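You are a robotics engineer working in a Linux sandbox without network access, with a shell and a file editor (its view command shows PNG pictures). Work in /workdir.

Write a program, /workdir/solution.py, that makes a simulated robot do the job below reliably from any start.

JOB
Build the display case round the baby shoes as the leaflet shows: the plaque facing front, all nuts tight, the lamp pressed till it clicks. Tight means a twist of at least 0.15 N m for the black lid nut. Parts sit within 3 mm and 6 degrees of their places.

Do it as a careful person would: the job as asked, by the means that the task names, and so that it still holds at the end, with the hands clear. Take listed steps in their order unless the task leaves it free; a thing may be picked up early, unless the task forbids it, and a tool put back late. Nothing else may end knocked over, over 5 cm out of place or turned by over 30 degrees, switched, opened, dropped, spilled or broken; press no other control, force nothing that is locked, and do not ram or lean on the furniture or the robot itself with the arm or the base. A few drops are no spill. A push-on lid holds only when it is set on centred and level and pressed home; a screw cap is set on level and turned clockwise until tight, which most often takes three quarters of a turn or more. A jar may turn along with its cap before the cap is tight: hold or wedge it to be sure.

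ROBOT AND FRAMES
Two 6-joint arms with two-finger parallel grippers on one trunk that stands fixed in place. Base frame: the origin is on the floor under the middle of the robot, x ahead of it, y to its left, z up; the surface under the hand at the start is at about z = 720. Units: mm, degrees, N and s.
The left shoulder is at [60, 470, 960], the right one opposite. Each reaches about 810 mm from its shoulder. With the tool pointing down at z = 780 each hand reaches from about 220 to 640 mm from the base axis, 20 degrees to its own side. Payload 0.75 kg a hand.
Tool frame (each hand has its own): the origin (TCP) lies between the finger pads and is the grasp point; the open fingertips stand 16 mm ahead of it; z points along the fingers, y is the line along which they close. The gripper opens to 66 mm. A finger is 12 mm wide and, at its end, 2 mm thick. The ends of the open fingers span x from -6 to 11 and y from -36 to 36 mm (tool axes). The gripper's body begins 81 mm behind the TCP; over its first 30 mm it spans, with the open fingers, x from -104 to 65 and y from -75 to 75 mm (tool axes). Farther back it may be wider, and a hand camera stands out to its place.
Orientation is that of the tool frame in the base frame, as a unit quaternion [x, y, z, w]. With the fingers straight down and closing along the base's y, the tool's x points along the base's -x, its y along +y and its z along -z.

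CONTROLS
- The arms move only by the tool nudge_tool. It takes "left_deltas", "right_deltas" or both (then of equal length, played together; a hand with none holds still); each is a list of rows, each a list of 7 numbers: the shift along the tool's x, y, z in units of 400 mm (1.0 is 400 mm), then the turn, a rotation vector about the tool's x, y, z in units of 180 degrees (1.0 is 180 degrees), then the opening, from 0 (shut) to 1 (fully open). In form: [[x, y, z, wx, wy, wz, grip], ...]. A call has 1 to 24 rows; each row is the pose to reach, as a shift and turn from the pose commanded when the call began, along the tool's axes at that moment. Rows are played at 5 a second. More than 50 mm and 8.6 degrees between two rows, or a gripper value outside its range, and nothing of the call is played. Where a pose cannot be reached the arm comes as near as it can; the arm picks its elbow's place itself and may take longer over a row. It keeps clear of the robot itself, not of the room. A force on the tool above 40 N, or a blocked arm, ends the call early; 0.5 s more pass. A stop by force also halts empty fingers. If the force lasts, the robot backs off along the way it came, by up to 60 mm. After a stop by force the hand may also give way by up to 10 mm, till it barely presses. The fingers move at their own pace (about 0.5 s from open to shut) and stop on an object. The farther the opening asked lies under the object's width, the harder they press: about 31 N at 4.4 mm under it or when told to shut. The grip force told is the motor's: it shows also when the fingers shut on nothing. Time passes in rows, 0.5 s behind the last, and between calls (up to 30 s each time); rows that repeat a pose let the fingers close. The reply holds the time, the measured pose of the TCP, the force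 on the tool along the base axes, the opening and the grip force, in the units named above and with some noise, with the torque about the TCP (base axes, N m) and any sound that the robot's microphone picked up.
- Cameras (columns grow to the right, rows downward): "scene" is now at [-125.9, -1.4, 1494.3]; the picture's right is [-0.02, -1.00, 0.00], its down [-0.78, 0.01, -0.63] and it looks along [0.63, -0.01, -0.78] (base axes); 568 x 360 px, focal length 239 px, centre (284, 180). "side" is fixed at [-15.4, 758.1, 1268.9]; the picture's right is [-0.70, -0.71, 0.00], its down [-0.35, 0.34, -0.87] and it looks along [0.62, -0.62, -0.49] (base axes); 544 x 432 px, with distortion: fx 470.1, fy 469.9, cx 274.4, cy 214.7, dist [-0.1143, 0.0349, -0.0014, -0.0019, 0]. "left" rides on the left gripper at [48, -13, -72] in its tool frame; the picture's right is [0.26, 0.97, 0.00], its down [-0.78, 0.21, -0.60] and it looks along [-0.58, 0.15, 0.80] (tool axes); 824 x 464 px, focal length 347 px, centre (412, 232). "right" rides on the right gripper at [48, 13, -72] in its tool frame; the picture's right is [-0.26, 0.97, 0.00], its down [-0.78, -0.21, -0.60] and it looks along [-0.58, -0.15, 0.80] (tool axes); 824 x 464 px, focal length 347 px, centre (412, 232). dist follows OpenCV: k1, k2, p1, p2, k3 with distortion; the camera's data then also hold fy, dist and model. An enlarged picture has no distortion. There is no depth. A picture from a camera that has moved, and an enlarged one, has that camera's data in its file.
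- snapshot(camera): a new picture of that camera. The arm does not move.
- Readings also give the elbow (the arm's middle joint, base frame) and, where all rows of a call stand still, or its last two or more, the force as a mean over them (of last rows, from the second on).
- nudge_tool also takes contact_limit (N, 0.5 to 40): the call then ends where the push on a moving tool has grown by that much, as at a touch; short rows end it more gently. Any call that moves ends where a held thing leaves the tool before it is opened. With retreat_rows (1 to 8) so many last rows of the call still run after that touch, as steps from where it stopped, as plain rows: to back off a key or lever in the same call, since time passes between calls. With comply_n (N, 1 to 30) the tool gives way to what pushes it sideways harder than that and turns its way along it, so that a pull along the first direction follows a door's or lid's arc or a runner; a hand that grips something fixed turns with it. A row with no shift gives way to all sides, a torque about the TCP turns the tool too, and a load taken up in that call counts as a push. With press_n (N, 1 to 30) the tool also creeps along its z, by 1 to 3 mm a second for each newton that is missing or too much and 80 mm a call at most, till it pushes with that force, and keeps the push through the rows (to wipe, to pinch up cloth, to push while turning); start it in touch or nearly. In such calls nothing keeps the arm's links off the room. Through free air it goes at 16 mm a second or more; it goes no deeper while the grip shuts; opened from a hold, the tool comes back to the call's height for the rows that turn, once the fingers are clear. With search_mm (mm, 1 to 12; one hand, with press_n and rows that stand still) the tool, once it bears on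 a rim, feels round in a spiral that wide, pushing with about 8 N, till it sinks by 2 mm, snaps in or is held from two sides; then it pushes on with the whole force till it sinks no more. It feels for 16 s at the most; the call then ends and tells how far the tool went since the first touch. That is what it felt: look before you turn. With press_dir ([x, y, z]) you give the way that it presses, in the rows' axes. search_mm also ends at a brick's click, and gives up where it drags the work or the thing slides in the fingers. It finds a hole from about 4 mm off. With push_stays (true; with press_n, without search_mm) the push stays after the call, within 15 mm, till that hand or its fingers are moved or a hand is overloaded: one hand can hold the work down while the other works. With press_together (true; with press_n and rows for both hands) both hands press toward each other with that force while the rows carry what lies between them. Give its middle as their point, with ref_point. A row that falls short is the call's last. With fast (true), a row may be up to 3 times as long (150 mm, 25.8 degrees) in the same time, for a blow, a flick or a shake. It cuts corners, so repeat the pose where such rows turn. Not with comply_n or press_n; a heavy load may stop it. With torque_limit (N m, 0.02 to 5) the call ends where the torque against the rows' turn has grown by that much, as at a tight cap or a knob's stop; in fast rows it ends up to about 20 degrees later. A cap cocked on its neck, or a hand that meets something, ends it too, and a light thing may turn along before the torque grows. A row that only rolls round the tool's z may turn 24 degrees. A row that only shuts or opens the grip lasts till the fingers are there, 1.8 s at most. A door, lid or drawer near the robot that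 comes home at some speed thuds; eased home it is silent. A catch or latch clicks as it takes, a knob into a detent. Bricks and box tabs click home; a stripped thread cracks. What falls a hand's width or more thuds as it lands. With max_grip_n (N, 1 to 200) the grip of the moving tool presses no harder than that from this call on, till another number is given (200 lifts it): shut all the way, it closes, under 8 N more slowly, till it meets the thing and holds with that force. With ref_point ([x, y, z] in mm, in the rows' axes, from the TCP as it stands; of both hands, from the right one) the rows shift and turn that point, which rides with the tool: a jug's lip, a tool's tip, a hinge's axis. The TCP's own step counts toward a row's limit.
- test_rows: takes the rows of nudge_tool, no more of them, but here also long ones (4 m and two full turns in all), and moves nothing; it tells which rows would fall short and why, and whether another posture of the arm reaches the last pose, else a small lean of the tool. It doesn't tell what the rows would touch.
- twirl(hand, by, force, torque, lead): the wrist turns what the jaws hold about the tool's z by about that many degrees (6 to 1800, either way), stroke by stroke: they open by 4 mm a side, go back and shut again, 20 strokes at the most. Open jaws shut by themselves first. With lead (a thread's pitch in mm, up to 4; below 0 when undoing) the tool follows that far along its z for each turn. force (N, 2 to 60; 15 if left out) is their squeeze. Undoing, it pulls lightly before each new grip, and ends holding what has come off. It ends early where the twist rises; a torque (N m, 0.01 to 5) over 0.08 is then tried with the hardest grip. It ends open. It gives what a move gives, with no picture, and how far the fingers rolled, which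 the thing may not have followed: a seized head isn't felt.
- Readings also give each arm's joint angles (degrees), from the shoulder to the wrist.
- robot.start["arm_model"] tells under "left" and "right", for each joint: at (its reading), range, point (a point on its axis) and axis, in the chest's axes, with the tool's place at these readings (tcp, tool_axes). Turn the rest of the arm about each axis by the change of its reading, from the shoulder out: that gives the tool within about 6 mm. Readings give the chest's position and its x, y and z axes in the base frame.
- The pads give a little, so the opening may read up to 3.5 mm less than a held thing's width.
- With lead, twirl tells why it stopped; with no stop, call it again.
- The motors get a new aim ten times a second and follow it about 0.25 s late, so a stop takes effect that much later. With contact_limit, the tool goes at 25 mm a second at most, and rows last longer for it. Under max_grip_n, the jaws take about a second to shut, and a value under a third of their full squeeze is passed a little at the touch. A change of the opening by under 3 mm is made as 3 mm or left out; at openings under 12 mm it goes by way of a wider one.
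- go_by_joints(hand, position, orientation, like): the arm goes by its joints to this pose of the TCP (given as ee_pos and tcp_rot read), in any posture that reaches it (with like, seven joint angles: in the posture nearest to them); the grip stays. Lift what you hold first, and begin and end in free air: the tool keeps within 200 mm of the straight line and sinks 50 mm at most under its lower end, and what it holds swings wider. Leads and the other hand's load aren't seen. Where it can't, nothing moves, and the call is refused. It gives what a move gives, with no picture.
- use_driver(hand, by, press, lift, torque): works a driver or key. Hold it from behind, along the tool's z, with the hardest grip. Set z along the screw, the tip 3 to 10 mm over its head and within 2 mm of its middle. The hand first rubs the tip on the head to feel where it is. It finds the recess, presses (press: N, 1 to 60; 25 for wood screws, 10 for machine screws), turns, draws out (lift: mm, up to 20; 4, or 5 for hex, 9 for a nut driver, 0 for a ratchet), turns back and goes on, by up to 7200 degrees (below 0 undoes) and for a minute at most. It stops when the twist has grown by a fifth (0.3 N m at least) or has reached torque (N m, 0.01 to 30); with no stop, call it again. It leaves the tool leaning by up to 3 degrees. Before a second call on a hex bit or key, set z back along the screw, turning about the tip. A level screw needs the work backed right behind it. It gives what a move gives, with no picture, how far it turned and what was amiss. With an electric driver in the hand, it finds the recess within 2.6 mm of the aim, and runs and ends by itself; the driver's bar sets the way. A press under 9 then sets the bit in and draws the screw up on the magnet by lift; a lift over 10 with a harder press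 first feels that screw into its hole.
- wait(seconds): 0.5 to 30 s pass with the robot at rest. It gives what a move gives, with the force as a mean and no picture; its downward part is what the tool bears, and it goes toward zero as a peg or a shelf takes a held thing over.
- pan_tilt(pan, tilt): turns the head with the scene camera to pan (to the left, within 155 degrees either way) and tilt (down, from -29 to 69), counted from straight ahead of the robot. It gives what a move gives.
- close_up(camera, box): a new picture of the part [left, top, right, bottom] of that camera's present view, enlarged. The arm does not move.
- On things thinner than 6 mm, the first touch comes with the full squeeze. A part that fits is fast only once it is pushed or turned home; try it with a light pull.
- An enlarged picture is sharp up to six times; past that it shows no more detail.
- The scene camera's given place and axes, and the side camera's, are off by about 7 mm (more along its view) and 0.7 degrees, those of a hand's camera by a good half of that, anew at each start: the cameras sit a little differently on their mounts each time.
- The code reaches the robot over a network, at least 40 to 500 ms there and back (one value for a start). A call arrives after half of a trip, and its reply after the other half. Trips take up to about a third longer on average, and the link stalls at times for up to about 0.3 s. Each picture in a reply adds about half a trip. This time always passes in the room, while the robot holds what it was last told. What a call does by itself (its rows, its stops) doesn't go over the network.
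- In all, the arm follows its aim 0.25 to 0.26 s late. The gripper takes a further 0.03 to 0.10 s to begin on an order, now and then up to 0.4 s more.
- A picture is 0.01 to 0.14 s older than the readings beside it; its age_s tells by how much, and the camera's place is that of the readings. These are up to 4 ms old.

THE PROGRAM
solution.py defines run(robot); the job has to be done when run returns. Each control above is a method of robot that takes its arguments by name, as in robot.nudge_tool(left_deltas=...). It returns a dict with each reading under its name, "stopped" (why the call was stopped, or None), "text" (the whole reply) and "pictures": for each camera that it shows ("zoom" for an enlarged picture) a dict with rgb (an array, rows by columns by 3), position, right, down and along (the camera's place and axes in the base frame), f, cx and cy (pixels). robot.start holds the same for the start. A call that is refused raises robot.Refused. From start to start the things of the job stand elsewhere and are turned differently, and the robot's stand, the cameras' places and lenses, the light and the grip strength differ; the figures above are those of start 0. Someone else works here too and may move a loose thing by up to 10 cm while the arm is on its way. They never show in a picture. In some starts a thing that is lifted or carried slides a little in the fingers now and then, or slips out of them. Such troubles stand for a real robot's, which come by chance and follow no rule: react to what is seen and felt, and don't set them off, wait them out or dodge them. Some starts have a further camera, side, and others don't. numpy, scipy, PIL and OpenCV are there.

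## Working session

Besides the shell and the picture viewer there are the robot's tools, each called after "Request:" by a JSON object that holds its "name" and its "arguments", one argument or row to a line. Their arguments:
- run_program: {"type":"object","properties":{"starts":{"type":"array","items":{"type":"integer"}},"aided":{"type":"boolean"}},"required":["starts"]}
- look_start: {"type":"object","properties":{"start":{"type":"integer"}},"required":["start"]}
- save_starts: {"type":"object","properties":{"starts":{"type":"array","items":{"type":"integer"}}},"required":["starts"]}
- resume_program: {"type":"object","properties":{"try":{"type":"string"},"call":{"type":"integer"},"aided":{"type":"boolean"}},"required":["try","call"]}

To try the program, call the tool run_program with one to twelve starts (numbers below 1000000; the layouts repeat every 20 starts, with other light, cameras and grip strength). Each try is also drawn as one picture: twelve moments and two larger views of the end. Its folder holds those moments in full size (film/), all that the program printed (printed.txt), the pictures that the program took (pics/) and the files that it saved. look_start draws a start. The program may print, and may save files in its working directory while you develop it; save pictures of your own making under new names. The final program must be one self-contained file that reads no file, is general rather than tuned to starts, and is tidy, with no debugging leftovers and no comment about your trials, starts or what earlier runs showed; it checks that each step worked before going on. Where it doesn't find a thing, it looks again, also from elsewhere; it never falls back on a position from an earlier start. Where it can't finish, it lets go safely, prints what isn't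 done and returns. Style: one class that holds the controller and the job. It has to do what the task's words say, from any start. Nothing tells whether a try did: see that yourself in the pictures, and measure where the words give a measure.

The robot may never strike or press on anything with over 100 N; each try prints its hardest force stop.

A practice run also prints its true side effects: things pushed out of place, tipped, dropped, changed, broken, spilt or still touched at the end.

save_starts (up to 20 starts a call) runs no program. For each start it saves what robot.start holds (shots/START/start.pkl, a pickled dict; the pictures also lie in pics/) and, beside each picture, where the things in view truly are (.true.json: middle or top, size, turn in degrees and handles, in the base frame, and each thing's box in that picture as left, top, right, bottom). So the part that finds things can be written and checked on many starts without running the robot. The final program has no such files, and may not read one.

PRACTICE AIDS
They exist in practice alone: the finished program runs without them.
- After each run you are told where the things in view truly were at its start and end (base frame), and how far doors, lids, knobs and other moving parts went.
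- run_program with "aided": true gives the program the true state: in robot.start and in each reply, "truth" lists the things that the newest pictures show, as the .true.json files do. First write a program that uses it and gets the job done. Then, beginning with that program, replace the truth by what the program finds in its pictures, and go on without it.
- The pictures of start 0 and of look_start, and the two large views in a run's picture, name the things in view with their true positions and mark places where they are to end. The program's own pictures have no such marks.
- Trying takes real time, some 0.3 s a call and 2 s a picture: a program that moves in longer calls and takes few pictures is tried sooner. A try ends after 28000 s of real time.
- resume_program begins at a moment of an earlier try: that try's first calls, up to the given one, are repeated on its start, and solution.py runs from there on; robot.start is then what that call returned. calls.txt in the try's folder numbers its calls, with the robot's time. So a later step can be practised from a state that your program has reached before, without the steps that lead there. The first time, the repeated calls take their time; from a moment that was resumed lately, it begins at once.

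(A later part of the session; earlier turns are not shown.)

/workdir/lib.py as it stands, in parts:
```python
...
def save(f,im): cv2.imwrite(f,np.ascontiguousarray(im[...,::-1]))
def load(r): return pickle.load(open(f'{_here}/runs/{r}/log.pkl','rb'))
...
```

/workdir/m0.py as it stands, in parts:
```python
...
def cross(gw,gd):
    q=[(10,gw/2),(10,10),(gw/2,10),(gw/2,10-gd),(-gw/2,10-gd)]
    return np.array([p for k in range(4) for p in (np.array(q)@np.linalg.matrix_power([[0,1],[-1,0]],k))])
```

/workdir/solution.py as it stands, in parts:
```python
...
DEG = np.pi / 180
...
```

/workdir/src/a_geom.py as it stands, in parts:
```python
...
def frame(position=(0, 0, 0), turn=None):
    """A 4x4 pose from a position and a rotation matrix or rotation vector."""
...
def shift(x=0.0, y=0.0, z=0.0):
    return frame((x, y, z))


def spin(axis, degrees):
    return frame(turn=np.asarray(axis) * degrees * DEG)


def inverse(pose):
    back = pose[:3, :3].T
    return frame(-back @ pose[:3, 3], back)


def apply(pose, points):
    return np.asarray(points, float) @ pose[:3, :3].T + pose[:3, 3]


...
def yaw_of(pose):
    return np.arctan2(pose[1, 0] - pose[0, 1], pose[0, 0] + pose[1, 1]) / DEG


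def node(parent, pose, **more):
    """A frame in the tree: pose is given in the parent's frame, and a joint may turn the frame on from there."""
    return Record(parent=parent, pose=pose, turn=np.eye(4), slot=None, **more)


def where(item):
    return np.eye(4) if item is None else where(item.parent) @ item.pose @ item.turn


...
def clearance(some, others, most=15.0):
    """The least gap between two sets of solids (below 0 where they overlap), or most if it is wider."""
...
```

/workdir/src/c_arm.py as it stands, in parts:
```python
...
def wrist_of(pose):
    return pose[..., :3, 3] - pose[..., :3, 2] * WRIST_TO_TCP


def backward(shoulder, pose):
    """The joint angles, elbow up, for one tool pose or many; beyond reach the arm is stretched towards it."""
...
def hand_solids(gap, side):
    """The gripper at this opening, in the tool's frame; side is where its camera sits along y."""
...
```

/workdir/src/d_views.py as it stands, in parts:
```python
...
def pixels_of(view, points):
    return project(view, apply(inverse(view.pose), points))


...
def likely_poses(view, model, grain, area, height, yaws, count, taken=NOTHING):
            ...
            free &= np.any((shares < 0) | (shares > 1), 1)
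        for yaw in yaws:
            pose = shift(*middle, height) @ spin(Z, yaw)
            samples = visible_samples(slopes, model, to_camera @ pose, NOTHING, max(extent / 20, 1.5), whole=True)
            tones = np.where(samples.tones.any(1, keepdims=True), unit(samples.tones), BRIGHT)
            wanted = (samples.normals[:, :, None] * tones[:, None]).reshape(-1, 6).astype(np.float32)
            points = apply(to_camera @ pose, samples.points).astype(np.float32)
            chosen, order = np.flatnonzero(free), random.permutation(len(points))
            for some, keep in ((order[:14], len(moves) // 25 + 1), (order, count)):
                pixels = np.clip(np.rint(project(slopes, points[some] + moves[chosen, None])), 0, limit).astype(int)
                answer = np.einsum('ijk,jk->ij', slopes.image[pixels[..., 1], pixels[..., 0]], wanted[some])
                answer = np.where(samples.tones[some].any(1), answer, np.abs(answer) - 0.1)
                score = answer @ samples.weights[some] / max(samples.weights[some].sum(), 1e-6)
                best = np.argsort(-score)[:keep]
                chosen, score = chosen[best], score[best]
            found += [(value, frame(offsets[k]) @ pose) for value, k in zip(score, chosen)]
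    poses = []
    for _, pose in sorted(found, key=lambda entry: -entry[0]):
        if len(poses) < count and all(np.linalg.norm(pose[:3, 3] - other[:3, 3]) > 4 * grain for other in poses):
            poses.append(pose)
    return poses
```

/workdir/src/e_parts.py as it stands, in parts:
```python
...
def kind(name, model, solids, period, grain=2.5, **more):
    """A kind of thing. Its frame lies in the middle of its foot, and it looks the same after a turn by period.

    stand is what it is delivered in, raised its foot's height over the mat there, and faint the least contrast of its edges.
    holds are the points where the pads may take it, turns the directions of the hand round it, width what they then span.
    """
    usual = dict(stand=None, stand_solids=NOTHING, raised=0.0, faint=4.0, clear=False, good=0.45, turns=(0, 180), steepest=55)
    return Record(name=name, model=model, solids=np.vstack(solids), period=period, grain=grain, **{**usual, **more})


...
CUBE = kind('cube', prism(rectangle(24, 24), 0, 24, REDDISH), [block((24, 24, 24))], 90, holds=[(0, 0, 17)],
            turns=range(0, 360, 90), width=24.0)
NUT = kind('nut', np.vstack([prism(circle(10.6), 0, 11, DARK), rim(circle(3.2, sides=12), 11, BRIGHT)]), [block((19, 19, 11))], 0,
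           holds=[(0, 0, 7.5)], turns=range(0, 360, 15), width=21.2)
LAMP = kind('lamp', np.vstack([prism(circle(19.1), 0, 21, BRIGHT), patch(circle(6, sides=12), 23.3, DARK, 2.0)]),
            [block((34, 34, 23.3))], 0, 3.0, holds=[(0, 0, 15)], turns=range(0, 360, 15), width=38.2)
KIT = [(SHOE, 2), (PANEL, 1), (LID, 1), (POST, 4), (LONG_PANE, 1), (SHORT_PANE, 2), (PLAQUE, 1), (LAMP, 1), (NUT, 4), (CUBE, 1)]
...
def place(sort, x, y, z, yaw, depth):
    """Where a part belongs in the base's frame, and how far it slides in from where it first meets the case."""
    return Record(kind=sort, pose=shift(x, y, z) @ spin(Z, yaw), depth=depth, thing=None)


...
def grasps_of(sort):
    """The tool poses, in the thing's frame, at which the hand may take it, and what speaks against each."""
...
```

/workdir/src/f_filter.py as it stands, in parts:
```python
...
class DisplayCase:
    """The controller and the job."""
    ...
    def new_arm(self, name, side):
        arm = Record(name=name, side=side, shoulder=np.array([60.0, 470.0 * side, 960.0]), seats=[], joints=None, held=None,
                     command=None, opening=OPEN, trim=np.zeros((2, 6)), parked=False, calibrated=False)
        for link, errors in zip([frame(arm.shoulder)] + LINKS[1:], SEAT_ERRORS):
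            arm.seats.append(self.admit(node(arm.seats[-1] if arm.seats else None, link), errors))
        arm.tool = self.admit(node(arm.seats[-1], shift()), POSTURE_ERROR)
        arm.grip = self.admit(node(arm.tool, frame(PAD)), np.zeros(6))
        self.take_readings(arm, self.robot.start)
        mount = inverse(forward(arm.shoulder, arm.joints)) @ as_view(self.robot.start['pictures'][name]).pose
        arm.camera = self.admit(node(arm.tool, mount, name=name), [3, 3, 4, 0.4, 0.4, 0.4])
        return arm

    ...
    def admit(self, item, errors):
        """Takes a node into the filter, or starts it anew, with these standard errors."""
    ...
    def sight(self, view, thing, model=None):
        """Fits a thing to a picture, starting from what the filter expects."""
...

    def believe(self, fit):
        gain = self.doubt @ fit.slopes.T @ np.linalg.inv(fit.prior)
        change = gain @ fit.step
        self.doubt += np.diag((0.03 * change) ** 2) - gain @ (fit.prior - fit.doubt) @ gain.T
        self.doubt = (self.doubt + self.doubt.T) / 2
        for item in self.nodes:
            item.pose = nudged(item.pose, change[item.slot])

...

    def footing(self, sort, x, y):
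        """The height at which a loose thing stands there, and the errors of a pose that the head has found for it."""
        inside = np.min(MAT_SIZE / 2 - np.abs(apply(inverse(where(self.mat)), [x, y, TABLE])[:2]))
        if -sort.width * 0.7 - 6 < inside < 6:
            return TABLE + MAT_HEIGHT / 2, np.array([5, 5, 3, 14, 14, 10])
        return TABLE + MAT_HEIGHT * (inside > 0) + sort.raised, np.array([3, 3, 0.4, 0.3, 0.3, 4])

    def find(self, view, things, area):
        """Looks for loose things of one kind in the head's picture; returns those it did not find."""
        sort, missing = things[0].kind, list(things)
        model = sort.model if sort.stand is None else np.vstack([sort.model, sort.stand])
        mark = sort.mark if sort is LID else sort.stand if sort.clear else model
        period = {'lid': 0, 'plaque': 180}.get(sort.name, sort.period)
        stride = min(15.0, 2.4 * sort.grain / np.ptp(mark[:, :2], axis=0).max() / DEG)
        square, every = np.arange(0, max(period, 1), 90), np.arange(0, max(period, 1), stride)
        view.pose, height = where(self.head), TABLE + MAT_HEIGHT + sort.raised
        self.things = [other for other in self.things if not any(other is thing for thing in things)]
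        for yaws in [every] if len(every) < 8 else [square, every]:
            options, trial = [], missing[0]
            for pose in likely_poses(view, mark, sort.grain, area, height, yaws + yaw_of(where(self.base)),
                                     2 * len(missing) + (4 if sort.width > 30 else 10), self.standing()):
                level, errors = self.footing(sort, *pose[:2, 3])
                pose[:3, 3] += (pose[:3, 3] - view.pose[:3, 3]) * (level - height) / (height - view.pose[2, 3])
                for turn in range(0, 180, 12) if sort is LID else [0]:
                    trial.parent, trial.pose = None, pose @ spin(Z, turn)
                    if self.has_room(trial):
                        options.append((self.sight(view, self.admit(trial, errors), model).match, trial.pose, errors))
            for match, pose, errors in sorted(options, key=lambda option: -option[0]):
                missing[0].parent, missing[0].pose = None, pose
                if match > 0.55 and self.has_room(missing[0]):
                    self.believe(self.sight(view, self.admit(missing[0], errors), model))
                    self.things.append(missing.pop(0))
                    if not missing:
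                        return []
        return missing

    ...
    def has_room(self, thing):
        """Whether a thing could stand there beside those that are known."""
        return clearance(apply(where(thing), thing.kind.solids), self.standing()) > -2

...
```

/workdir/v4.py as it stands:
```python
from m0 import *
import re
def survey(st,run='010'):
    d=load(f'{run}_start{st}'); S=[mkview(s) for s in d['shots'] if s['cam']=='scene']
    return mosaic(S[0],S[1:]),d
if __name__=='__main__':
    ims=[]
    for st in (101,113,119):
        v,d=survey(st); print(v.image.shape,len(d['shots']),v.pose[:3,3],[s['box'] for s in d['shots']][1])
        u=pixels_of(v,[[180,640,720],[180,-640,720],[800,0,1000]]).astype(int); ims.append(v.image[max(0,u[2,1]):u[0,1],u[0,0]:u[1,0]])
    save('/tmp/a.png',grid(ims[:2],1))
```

View /tmp/a.png

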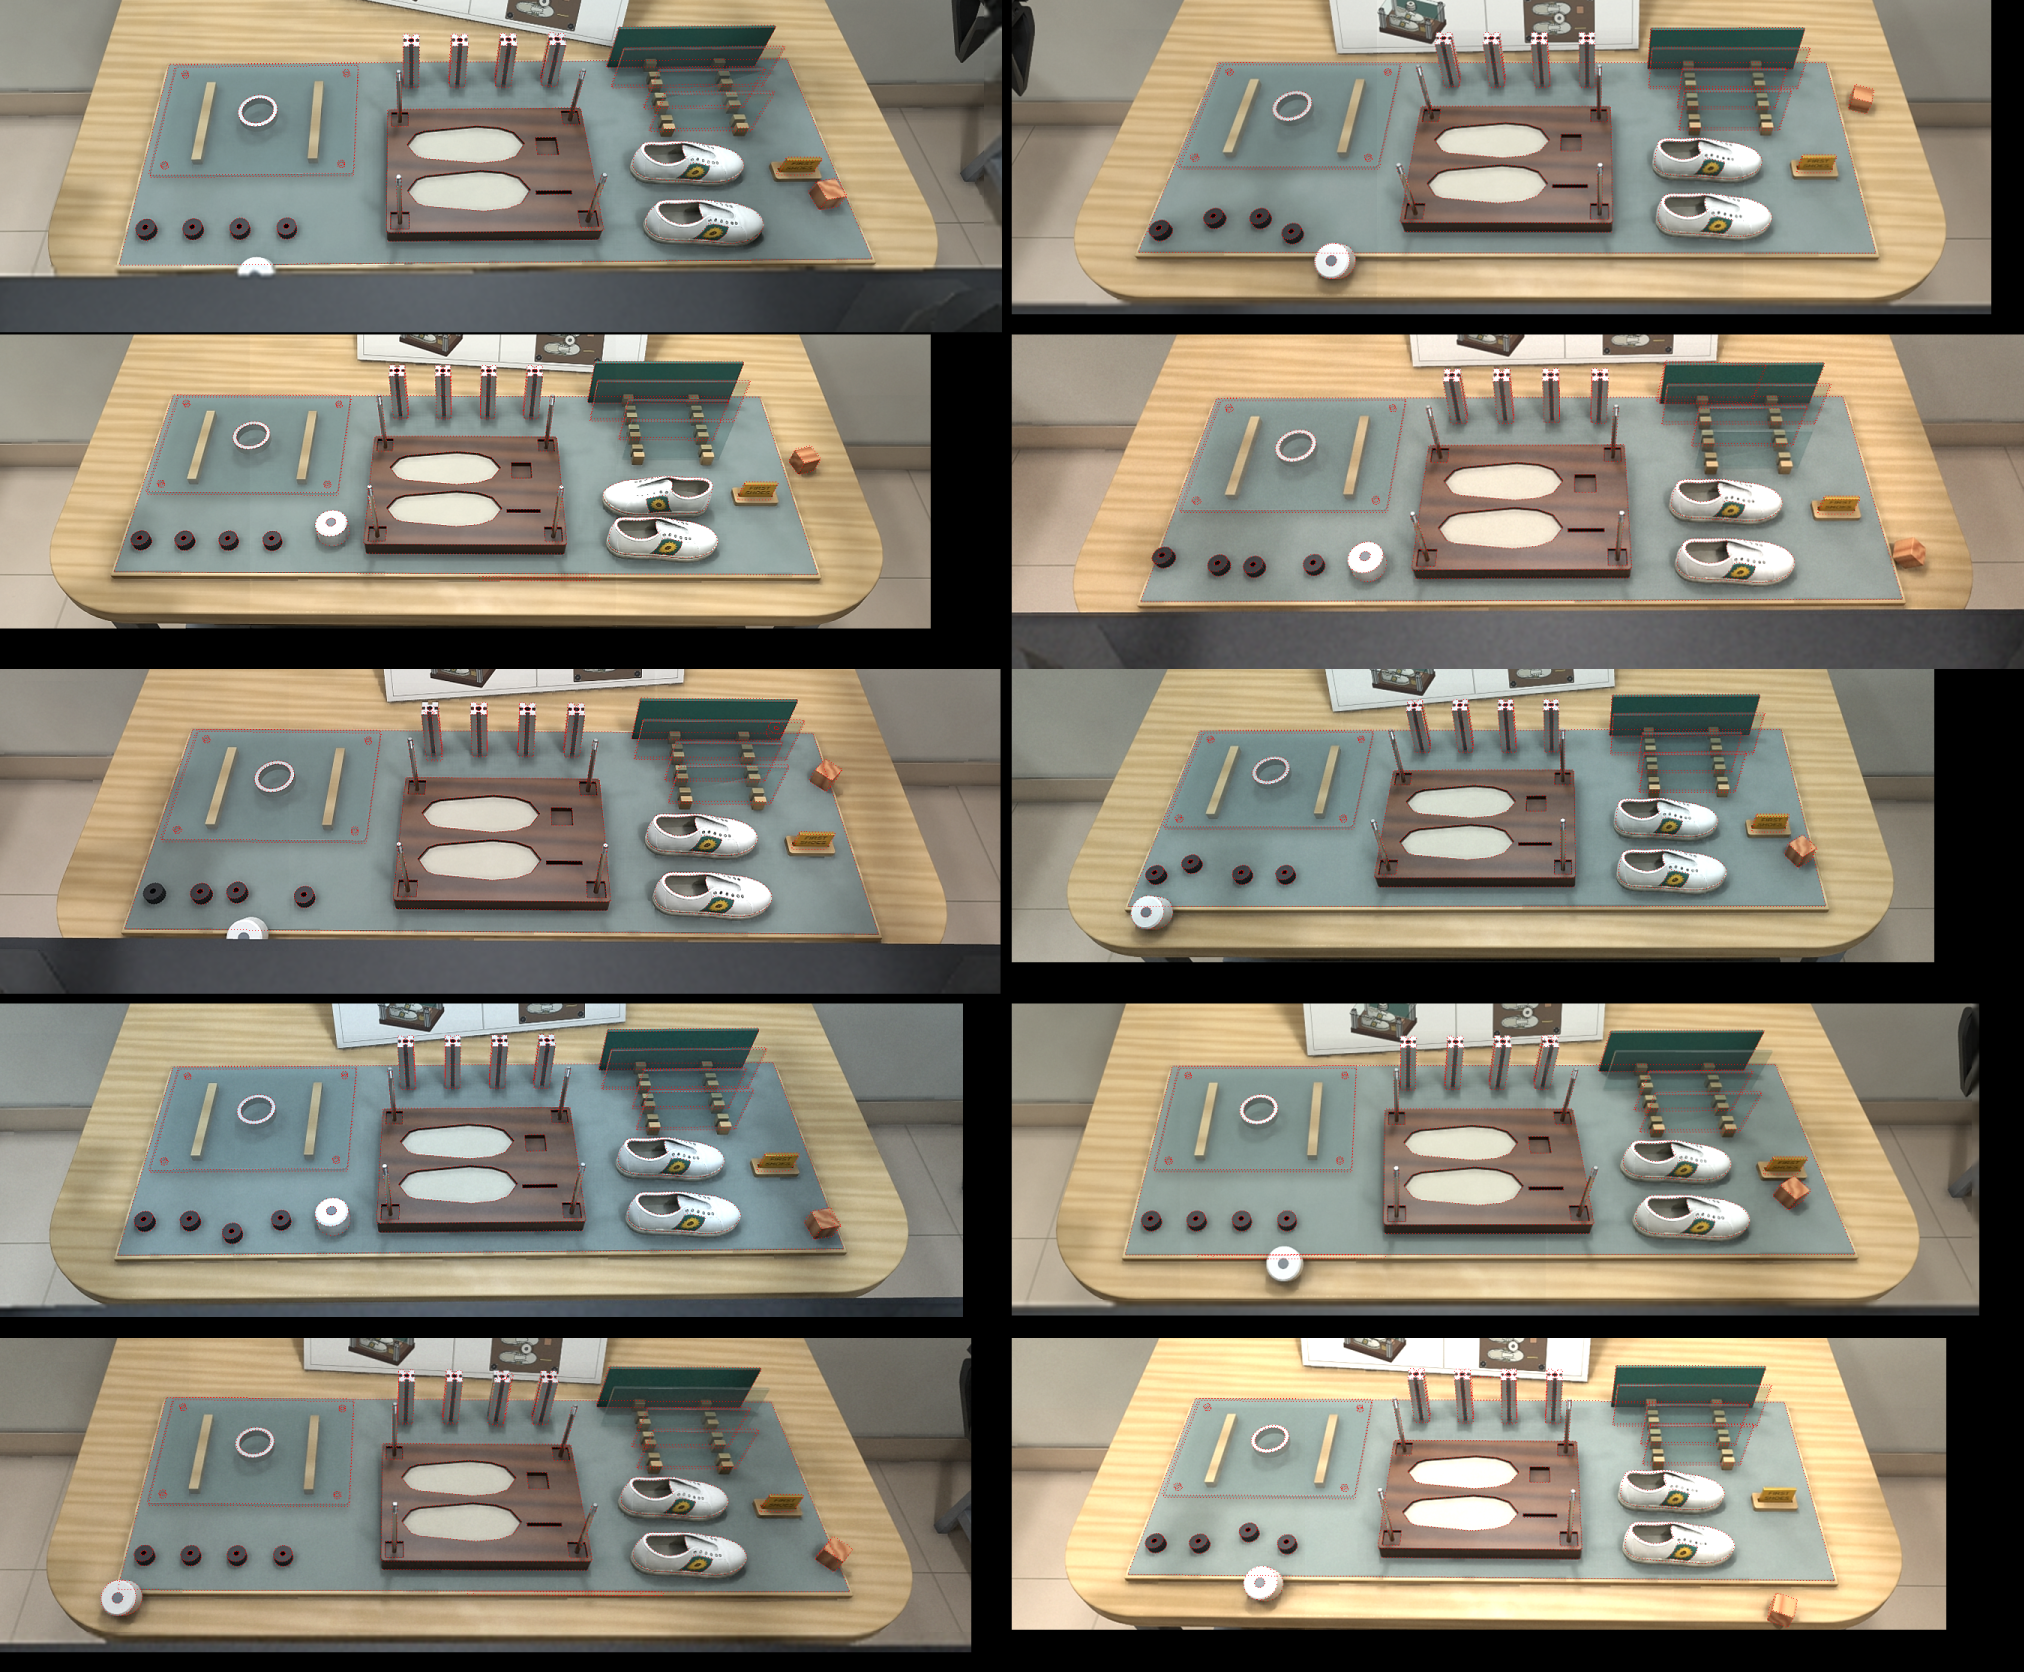

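```bash
cd /workdir && python3 - <<'E'
s=open('src/d_views.py').read()
s=s.replace("(order, count)):","(order, 10 * count)):")
s=s.replace("found += [(value, frame(offsets[k]) @ pose) for value, k in zip(score, chosen)]","found.append(np.c_[score, middle + offsets[chosen, :2], np.full(len(score), yaw)])")
i=s.index("    poses = []\n    for _, pose in sorted(found")
s=s[:i]+'''    found, poses = np.vstack(found), []
    while len(poses) < count and len(found):
        _, x, y, yaw = found[found[:, 0].argmax()]
        poses.append(shift(x, y, height) @ spin(Z, yaw))
        found = found[np.hypot(found[:, 1] - x, found[:, 2] - y) > 4 * grain]
    return poses
'''
open('src/d_views.py','w').write(s)
s=open('src/f_filter.py').read()
s=s.replace("if -sort.width * 0.7 - 6 < inside < 6:","if sort.tumbles and -sort.width * 0.7 - 6 < inside < 6:")
s=s.replace("(inside > 0) + sort.raised","(inside > -4) + sort.raised")
open('src/f_filter.py','w').write(s)
s=open('src/e_parts.py').read()
s=s.replace("clear=False, good=0.45,","clear=False, tumbles=False, good=0.45,\n                ").replace("\n                 turns","\n                 turns")
s=s.replace("width=24.0)","width=24.0, tumbles=True)").replace("width=21.2)","width=21.2, tumbles=True)").replace("width=38.2)","width=38.2, tumbles=True)")
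open('src/e_parts.py','w').write(s)
E
python3 dev/test_survey.py
```

```text
101 4.8 lost ['lamp'] off [-4.7  4.2  0. ] [0.87, 0.83, 0.85, 0.84, 0.77, 0.82, 0.85, 0.85, 0.83, 0.79, 0.72, 0.69, 0.68, 0.67, 0.93, 0.93, 0.93, 0.93, 0.88]
102 6.0 lost [] off [ 0.8 -5.6  0. ] [0.86, 0.84, 0.82, 0.82, 0.88, 0.74, 0.83, 0.79, 0.76, 0.7, 0.68, 0.76, 0.72, 0.67, 0.92, 0.93, 0.92, 0.92, 0.91, 0.7]
103 5.8 lost [] off [ 1.5 -2.5 -0. ] [0.86, 0.86, 0.85, 0.86, 0.77, 0.82, 0.82, 0.82, 0.79, 0.77, 0.8, 0.74, 0.72, 0.69, 0.9, 0.95, 0.94, 0.94, 0.94, 0.74]
107 5.1 lost ['cube'] off [ 2.4  3.8 -0. ] [0.86, 0.86, 0.84, 0.81, 0.75, 0.75, 0.87, 0.81, 0.78, 0.75, 0.77, 0.75, 0.71, 0.63, 0.95, 0.94, 0.92, 0.92, 0.92]
109 5.4 lost ['lamp'] off [ 8.4 -0.7  0. ] [0.86, 0.84, 0.86, 0.86, 0.82, 0.79, 0.83, 0.83, 0.81, 0.63, 0.75, 0.73, 0.69, 0.7, 0.95, 0.94, 0.94, 0.94, 0.84]
    post [487.4  88.7 770.6] 7.8
112 6.2 lost [] off [-2.5 -4.3  0. ] [0.86, 0.83, 0.85, 0.83, 0.77, 0.75, 0.86, 0.83, 0.82, 0.77, 0.76, 0.75, 0.73, 0.68, 0.91, 0.94, 0.93, 0.93, 0.93, 0.89]
    shoe [ 376.9 -135.9  752.4] 2.6
113 5.3 lost [] off [ 6.4 10.6  0. ] [0.86, 0.85, 0.84, 0.83, 0.8, 0.8, 0.86, 0.85, 0.8, 0.64, 0.72, 0.73, 0.73, 0.7, 0.93, 0.95, 0.95, 0.93, 0.93, 0.87]
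    post [538.   39.7 770.5] 7.0
114 5.4 lost [] off [-1.8  6.2  0. ] [0.87, 0.85, 0.84, 0.82, 0.77, 0.81, 0.85, 0.85, 0.83, 0.81, 0.7, 0.7, 0.67, 0.58, 0.94, 0.93, 0.92, 0.91, 0.91, 0.86]
    shoe [ 327.1 -335.6  752.4] 2.7
116 5.3 lost [] off [-9.2  0.5 -0. ] [0.85, 0.83, 0.85, 0.83, 0.82, 0.8, 0.81, 0.77, 0.72, 0.72, 0.69, 0.67, 0.67, 0.66, 0.89, 0.92, 0.92, 0.91, 0.91, 0.87]
    post [ 542.3 -132.1  770.5] 3.4
119 5.5 lost [] off [13.1 -4.4  0. ] [0.87, 0.82, 0.79, 0.77, 0.83, 0.76, 0.79, 0.78, 0.73, 0.7, 0.8, 0.73, 0.72, 0.67, 0.92, 0.94, 0.92, 0.92, 0.92, 0.79]
    shoe [ 376.8 -186.   752.5] 2.6
    shoe [ 454.9 -186.1  752.5] 2.7
```

```bash
cd /workdir && sed -i 's/np.array(\[3, 3, 0.4, 0.3, 0.3, 4\])/np.array([5, 5, 0.4, 0.3, 0.3, 4])/' src/f_filter.py && cat > x.py <<'E'
import sys; sys.argv=['x','107']
s=open('dev/test_survey.py').read().replace("    def believe(","""    def sight(self,view,thing,model=None):
        f=super().sight(view,thing,model)
        if thing.kind is CUBE: print(where(thing)[:3,3],round(yaw_of(where(thing))),round(f.match,2),f.step)
        return f
    def believe(""")
exec(s)
print([t for t in tr if 'cube' in t['name']])
c=[t for t in tr if 'cube' in t['name']][0]['centre']; u=pixels_of(v,np.array(c)+off).astype(int)
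save('/tmp/a.png',cv2.resize(v.image[u[1]-50:u[1]+50,u[0]-70:u[0]+70],None,fx=6,fy=6,interpolation=cv2.INTER_CUBIC))
E
python3 x.py
```

```text
[ 292.7 -374.9  725. ] 86 0.36 [  3.1   3.3   4.1   3.8 -20.2   6.8]
[ 527.3 -332.2  725. ] 72 0.35 [ 3.2 -1.3  3.3 -7.2  1.7  9.9]
[520.5 -60.  730. ] 0 0.39 [-1.7 -0.7  1.9  0.  -0.  -2.7]
[ 305.3 -374.9  725. ] 14 0.52 [ -1.5  -1.    2.5 -25.7  -1.7 -12.2]
[ 280.2 -407.8  720. ] 0 0.24 [-1.4  1.   1.7 -0.2 -0.2 -2.1]
[229.8 467.8 725. ] 0 0.44 [  9.9   0.9   4.8   5.8 -24.4   1.5]
107 5.8 lost ['cube'] off [ 0.2  3.5 -0. ] [0.86, 0.86, 0.84, 0.81, 0.76, 0.76, 0.83, 0.81, 0.78, 0.75, 0.77, 0.74, 0.71, 0.63, 0.94, 0.93, 0.92, 0.92, 0.92]
[{'name': 'cedar cube', 'centre': [290.0, -386.0, 736.0], 'size': [24.0, 24.0, 24.0], 'yaw': 158.0, 'tilt': 37, 'foot_top_z': [719.0, 753.0]}]
```

View /tmp/a.png

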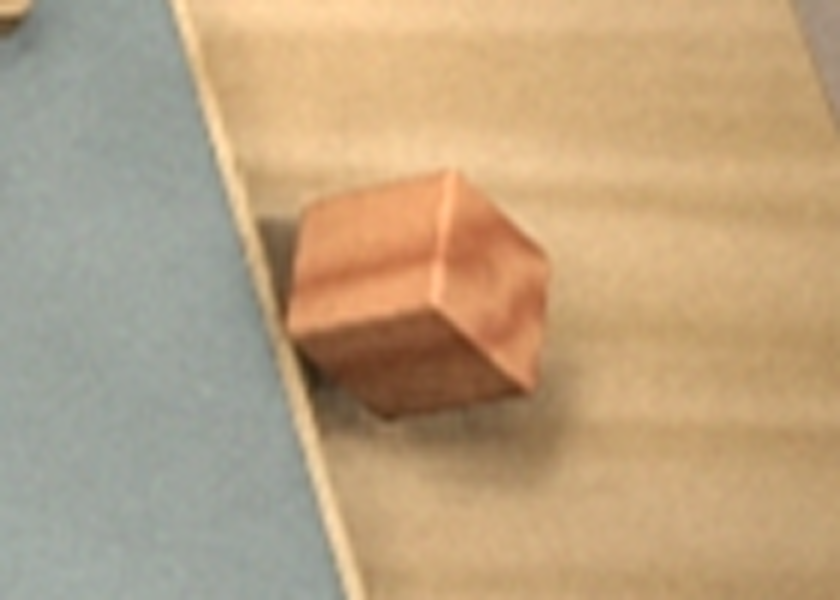

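```bash
cd /workdir && python3 - <<'E'
s=open('src/f_filter.py').read()
i=s.index("    def footing("); j=s.index("    def find(")
s=s[:i]+'''    def stances(self, sort, pose, eye):
        """How a thing may truly stand that looks from the eye as if it stood upright on the mat at this pose."""
        half = sort.solids[..., 2].max() / 2
        middle, mat = pose[:3, 3] + half * Z, where(self.mat)

        def at_height(height, turn):
            return frame(eye + (middle - eye) * (height - eye[2]) / (middle[2] - eye[2]), turn[:3, :3]) @ shift(z=-half)

        spot = apply(inverse(mat), middle)[:2]
        margins = MAT_SIZE / 2 - np.abs(spot)
        levels = [level for level, possible in ((MAT_HEIGHT, margins.min() > -8), (0, margins.min() < -4)) if possible]
        poses = [at_height(TABLE + level + sort.raised + half, pose @ spin(Z, turn))
                 for level in levels for turn in (range(0, 180, 12) if sort is LID else [0])]
        stances = [(pose, [5, 5, 0.4, 0.3, 0.3, 4]) for pose in poses]
        if sort.tumbles and -sort.width - 6 < margins.min() < 10:
            rim_axis = np.cross(Z, mat[:3, margins.argmin()]) * np.sign(spot[margins.argmin()])
            for lean, upright in itertools.product((20, 38), (pose, mat)):
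                height = TABLE + sort.width / 2 * np.sin(lean * DEG) + half * np.cos(lean * DEG)
                stances.append((at_height(height, spin(rim_axis, lean) @ upright), [4, 4, 2, 7, 7, 7]))
        return stances

'''+s[j:]
i=s.index("                level, errors = self.footing"); j=s.index("            for match, pose, errors in sorted")
s=s[:i]+'''                for trial.pose, errors in self.stances(sort, pose, view.pose[:3, 3]):
                    if self.has_room(trial):
                        options.append((self.sight(view, self.admit(trial, errors), model).match, trial.pose, errors))
'''+s[j:]
s=s.replace("missing[0].parent, missing[0].pose = None, pose","missing[0].pose = pose")
s=s.replace("        for yaws in [every]","        for thing in things:\n            thing.parent = None\n        for yaws in [every]")
s=s.replace("command=None, opening=OPEN,","command=None, in_step=False, parked_next=False, opening=OPEN,")
open('src/f_filter.py','w').write(s)
E
python3 dev/test_survey.py
cat > src/h_plan.py <<'E'

    # ------------------------------------------------------------ choosing hand and grasp

    def strain(self, arm, poses):
        """What speaks against these tool poses: infinite out of the arm's range, and growing near its end."""
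        shoulder = where(arm.seats[0])[:3, 3]
        flat = poses.reshape(-1, 4, 4)
        joints, stretch = backward(shoulder, flat), np.linalg.norm(wrist_of(flat) - shoulder, axis=1)
        spare = np.minimum(joints - JOINT_RANGES[:, 0], JOINT_RANGES[:, 1] - joints).min(1)
        cost = np.clip((stretch - REACH + 30) / 30, 0, None) ** 2 * 0.6 + np.clip(1 - spare / 12, 0, None) + np.abs(joints[:, 5]) / 600
        return np.where((stretch < REACH) & (spare > 0), cost, np.inf).reshape(poses.shape[:-2])

    def crowding(self, arm, poses, opening, obstacles, own=NOTHING):
        """What speaks against the gripper at these poses; own is a thing that only the fingers may come near."""
        hand, fingers, body = hand_solids(opening, -arm.side), np.inf, np.inf
        for pose in poses:
            solids = apply(pose, hand)
            fingers = min(fingers, clearance(solids[:4], obstacles))
            body = min(body, clearance(solids[4:], np.vstack([obstacles, own])))
            if fingers < 0.8 or body < 4:
                return np.inf
        return max(0, 1 - fingers / 7) * 1.5 + (1 - body / 15)

    def seats_of(self, spot):
        """The poses in the base's frame in which a part fills its place."""
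        return np.array([spot.pose @ spin(Z, turn) for turn in range(0, 360, spot.kind.period or 15)])

    def plan(self, thing, spot, arms=None):
        """The best hand, grasp and seat to bring a thing to a place, or None."""
        sort, at, seats = thing.kind, where(thing), self.seats_of(spot)
        grasps, costs = grasps_of(sort)
        picks, sets = at @ grasps, (where(self.base) @ seats) @ grasps[:, None]
        obstacles, own, best = self.obstacles(thing), apply(at, sort.solids), None
        for arm in arms or self.arms:
            total = (costs + np.maximum(self.strain(arm, picks), self.strain(arm, shift(z=25) @ picks)))[:, None]
            total = total + np.maximum(self.strain(arm, sets), self.strain(arm, shift(z=spot.depth + 12) @ sets))
            at_pick = {}
            for index in np.argsort(total, axis=None)[:1500]:
                grasp, seat = np.unravel_index(index, total.shape)
                cost = total[grasp, seat]
                if not cost < (np.inf if best is None else best.cost):
                    break
                if grasp not in at_pick:
                    at_pick[grasp] = self.crowding(arm, [picks[grasp] @ shift(z=-back) for back in (0, 35)],
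                                                   min(sort.width + 20, OPEN), obstacles, own)
                cost += at_pick[grasp]
                if cost < (np.inf if best is None else best.cost):
                    cost += self.crowding(arm, [sets[grasp, seat], sets[grasp, seat] @ shift(z=-30)], sort.width + 8, obstacles)
                if cost < (np.inf if best is None else best.cost):
                    best = Record(cost=cost, arm=arm, thing=thing, grasp=grasps[grasp], seat=seats[seat], spot=spot)
        return best
E
cat > dev/test_plan.py <<'E'
import sys,time,glob,pickle
src=''.join(open(f).read() for f in sorted(glob.glob('/workdir/src/[a-h]_*.py'))); exec(compile(src,'sol','exec'))
np.set_printoptions(precision=1,suppress=True,linewidth=200)
start=pickle.load(open('/workdir/shots/0/start.pkl','rb'))
def world(dx,dy):
    j=DisplayCase(Record(start=start)); o=shift(dx,dy)
    def add(k,x,y,z,yaw=-90): t=node(None,o@shift(x,y,z)@spin(Z,yaw),kind=k); j.things.append(t); return t
    j.base=add(BASE,500,100,750,0); j.mat=add(MAT,533.5,100,730,0)
    for x in(425,503): add(SHOE,x,-135,730)
    add(PLAQUE,498,-265,730); add(CUBE,548,-289,730,20)
    for y in(10,70,130,190): add(POST,645,y,730)
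    for k,x in((SHORT_PANE,563),(SHORT_PANE,598),(LONG_PANE,633),(PANEL,668)): add(k,x,-170,730)
    add(LID,578,380,742,0)
    for y in(333,386,439,492): add(NUT,428,y,730)
    add(LAMP,420,270,730)
    j.stands=[apply(where(t),t.kind.stand_solids) for t in j.things]
    return j
if __name__=='__main__':
  for dx,dy in[(0,0),(-50,0),(-50,-50),(-50,-100),(-50,-150),(-100,0),(-100,-50),(-100,-100),(-100,-150),(-100,-200),(-150,-50),(-150,-100),(-150,-200)]:
    j=world(dx,dy); t0=time.time(); out=[]
    for step in j.steps:
        for spot in step:
            ps=[p for p in[j.plan(t,spot) for t in j.things if t.kind is spot.kind and t.parent is None] if p]
            if not ps: out.append(spot.kind.name+':XXXX'); t=[t for t in j.things if t.kind is spot.kind and t.parent is None][0]; t.parent,t.pose=j.base,spot.pose; continue
            p=min(ps,key=lambda p:p.cost); g=p.grasp
            out.append(f"{spot.kind.name[:4]}:{p.arm.name[0]}{np.degrees(np.arcsin(g[2,0]))*-1:+.0f}{'d' if p.thing.kind is POST and abs(g[0,1]*g[1,1])>.3 else ''}/{p.cost:.0f}")
            p.thing.parent,p.thing.pose=j.base,p.seat
    print((dx,dy),round(time.time()-t0,1),' '.join(out))
E
python3 dev/test_plan.py
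```

```text
101 5.6 lost [] off [-0.9  4.1  0. ] [0.87, 0.83, 0.85, 0.84, 0.77, 0.82, 0.88, 0.85, 0.78, 0.78, 0.71, 0.68, 0.67, 0.67, 0.56, 0.93, 0.93, 0.93, 0.93, 0.88]
102 6.4 lost [] off [-0.8 -6.3  0. ] [0.86, 0.84, 0.82, 0.82, 0.88, 0.74, 0.83, 0.63, 0.78, 0.76, 0.68, 0.75, 0.72, 0.67, 0.92, 0.95, 0.93, 0.92, 0.92, 0.71]
    post [557.5 193.1 770.5] 12.8
    cube [ 510.5 -346.8  734.6] 3.2
103 7.0 lost [] off [ 6.2 -2.2 -0. ] [0.86, 0.86, 0.85, 0.84, 0.78, 0.82, 0.83, 0.82, 0.8, 0.59, 0.79, 0.73, 0.72, 0.69, 0.9, 0.95, 0.94, 0.94, 0.94, 0.74]
    post [584.6  89.5 770.5] 10.4
107 5.5 lost [] off [ 0.1  4.6 -0. ] [0.86, 0.86, 0.84, 0.81, 0.76, 0.76, 0.83, 0.81, 0.78, 0.75, 0.77, 0.74, 0.71, 0.63, 0.94, 0.92, 0.92, 0.92, 0.91, 0.81]
    cube [ 292.5 -386.4  734.4] 3.0
109 5.5 lost ['lamp'] off [ 9.7 -1.8  0. ] [0.86, 0.84, 0.86, 0.86, 0.82, 0.79, 0.89, 0.82, 0.71, 0.31, 0.75, 0.73, 0.73, 0.7, 0.95, 0.94, 0.94, 0.94, 0.85]
    post [483.4  29.9 770.5] 11.6
    post [496.1  37.  770.5] 7.1
    cube [ 454.4 -410.3  734.9] 10.1
112 7.0 lost [] off [-3.5 -2.4  0. ] [0.86, 0.83, 0.85, 0.83, 0.77, 0.75, 0.87, 0.82, 0.82, 0.73, 0.76, 0.92, 0.74, 0.68, 0.92, 0.96, 0.94, 0.93, 0.93, 0.88]
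    shoe [ 376.8 -135.9  752.4] 2.6
    shoe [ 454.8 -135.8  752.4] 2.5
    post [588.8 188.3 770.6] 6.4
    short pane [ 617.9 -170.1  767.6] 69.9
113 6.2 lost [] off [ 7.4 15.5  0. ] [0.86, 0.85, 0.84, 0.83, 0.8, 0.8, 0.88, 0.84, 0.8, 0.77, 0.72, 0.73, 0.73, 0.71, 0.92, 0.95, 0.95, 0.93, 0.93, 0.88]
114 6.2 lost [] off [-2.8  9.7  0. ] [0.87, 0.85, 0.84, 0.82, 0.77, 0.81, 0.85, 0.85, 0.82, 0.81, 0.7, 0.7, 0.66, 0.58, 0.95, 0.93, 0.93, 0.92, 0.91, 0.86]
116 6.4 lost [] off [-8.2  0.7  0. ] [0.85, 0.83, 0.85, 0.83, 0.82, 0.79, 0.81, 0.76, 0.72, 0.72, 0.67, 0.66, 0.66, 0.66, 0.9, 0.92, 0.92, 0.91, 0.91, 0.87]
    post [ 542.5 -131.5  770.5] 3.0
119 6.2 lost [] off [15.6 -3.8  0. ] [0.87, 0.82, 0.79, 0.77, 0.81, 0.76, 0.8, 0.79, 0.66, 0.73, 0.8, 0.72, 0.72, 0.67, 0.91, 0.94, 0.92, 0.92, 0.92, 0.79]
    shoe [ 376.8 -186.   752.5] 2.5
    shoe [ 454.9 -186.1  752.5] 2.6
    post [581.1  19.5 770.6] 14.0
(0, 0) 5.1 shoe:XXXX shoe:XXXX plaque:XXXX cube:XXXX post:l+40d/7 post:l-25/2 post:l-35/3 post:l+50d/9 green panel:XXXX short pane:XXXX short pane:XXXX long:r-30/4 lid:l+5/0 nut:l-35/4 nut:l+5/2 nut:l-10/3 nut:l+0/2 lamp:l+5/1
(-50, 0) 5.8 shoe:XXXX shoe:XXXX plaque:XXXX cube:r-30/4 post:l-35/3 post:l-20/1 post:l-35/3 post:l+35d/6 green panel:XXXX short pane:XXXX shor:r-10/2 long:r-30/2 lid:l+0/0 nut:l-30/3 nut:l+0/2 nut:l+5/2 nut:l+0/2 lamp:l+0/1
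(-50, -50) 5.5 shoe:r+40/7 shoe:XXXX plaq:r+0/1 cube:r+15/2 post:r-40/4 post:l-20/1 post:l-30/2 post:l-50/5 green panel:XXXX short pane:XXXX shor:r+0/1 long:r-15/1 lid:l+5/0 nut:l-40/4 nut:l+0/2 nut:l-15/3 nut:l+0/2 lamp:l+5/1
(-50, -100) 4.8 shoe:r-25/3 shoe:XXXX plaq:r-10/1 cube:r+10/1 post:r-30/2 post:l-30/2 post:r-40/4 post:l-40/4 green panel:XXXX short pane:XXXX shor:r+0/0 long:r+5/0 lid:l-15/1 nut:l+45/7 nut:l-10/2 nut:l-25/3 nut:l+0/2 lamp:l-20/2
(-50, -150) 3.3 shoe:r-20/2 shoe:XXXX plaq:r-15/1 cube:r-5/1 post:r-20/1 post:l-40/4 post:r-30/2 post:r+35d/5 green panel:XXXX short pane:XXXX shor:r+0/0 long:r+0/0 lid:l-25/1 nut:XXXX nut:l-15/3 nut:l-40/4 nut:l+0/2 lamp:l-25/2
(-100, 0) 6.1 shoe:l+25/4 shoe:XXXX plaq:r+0/2 cube:r-20/3 post:l-20/1 post:l+0/0 post:l-20/1 post:l-35/3 green panel:XXXX short pane:XXXX shor:r+0/1 long:r-20/1 lid:l+0/0 nut:l-20/3 nut:l+0/2 nut:l+0/2 nut:l-5/2 lamp:l+0/1
(-100, -50) 5.6 shoe:r-25/3 shoe:XXXX plaq:r-5/1 cube:r+10/1 post:r-30/2 post:l-5/0 post:l-20/1 post:l-35/3 green panel:XXXX short pane:XXXX shor:r+0/0 long:r-10/0 lid:l+0/0 nut:l-30/3 nut:l+0/2 nut:l-10/2 nut:l+0/2 lamp:l+0/1
(-100, -100) 4.7 shoe:r-20/2 shoe:XXXX plaq:r-15/1 cube:r-5/1 post:r-15/1 post:l-15/1 post:r-30/2 post:l-30/2 green panel:XXXX short pane:XXXX shor:r+0/0 long:r+0/0 lid:l+5/0 nut:l-40/5 nut:l+0/2 nut:l-20/3 nut:l+0/2 lamp:l+5/1
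(-100, -150) 4.2 shoe:r-5/1 shoe:XXXX plaq:r-15/1 cube:r-10/1 post:r-5/0 post:l-30/2 post:r-20/1 post:r-35/3 green panel:XXXX shor:r+25/3 shor:r+0/0 long:r+0/0 lid:l-15/1 nut:XXXX nut:l-10/2 nut:l-35/4 nut:l+0/2 lamp:l-20/2
(-100, -200) 3.1 shoe:r+0/1 shoe:XXXX plaq:r-15/1 cube:r-10/1 post:r+0/0 post:r-20/1 post:r-20/1 post:r-35/3 green panel:XXXX shor:r-5/1 shor:r+0/0 long:r+0/0 lid:l-30/2 nut:r+25/4 nut:l-15/3 nut:l-45/5 nut:l+0/2 lamp:l-30/3
(-150, -50) 5.8 shoe:r-20/2 shoe:XXXX plaq:r-10/1 cube:r+5/1 post:r-15/1 post:l+0/0 post:l+10/0 post:l-20/1 green panel:XXXX short pane:XXXX shor:r+0/0 long:r+5/0 lid:l+0/0 nut:l-20/3 nut:l+0/2 nut:l-5/2 nut:l-5/2 lamp:l+0/1
(-150, -100) 5.1 shoe:r-5/1 shoe:XXXX plaq:r-15/1 cube:r-10/1 post:r-5/0 post:l-5/0 post:r-20/1 post:l-20/1 green panel:XXXX short pane:XXXX shor:r+0/0 long:r+0/0 lid:l+0/0 nut:l-30/4 nut:l+0/2 nut:l-15/3 nut:l+0/2 lamp:l+0/1
(-150, -200) 4.5 shoe:r+0/1 shoe:XXXX plaq:r-15/1 cube:r-10/1 post:r+0/0 post:r-15/1 post:r-10/0 post:r-25/2 green panel:XXXX shor:r+0/0 shor:r+0/0 long:r+0/0 lid:l-20/1 nut:r+20/4 nut:l-10/2 nut:l-40/5 nut:l+0/2 lamp:r+0/2
```

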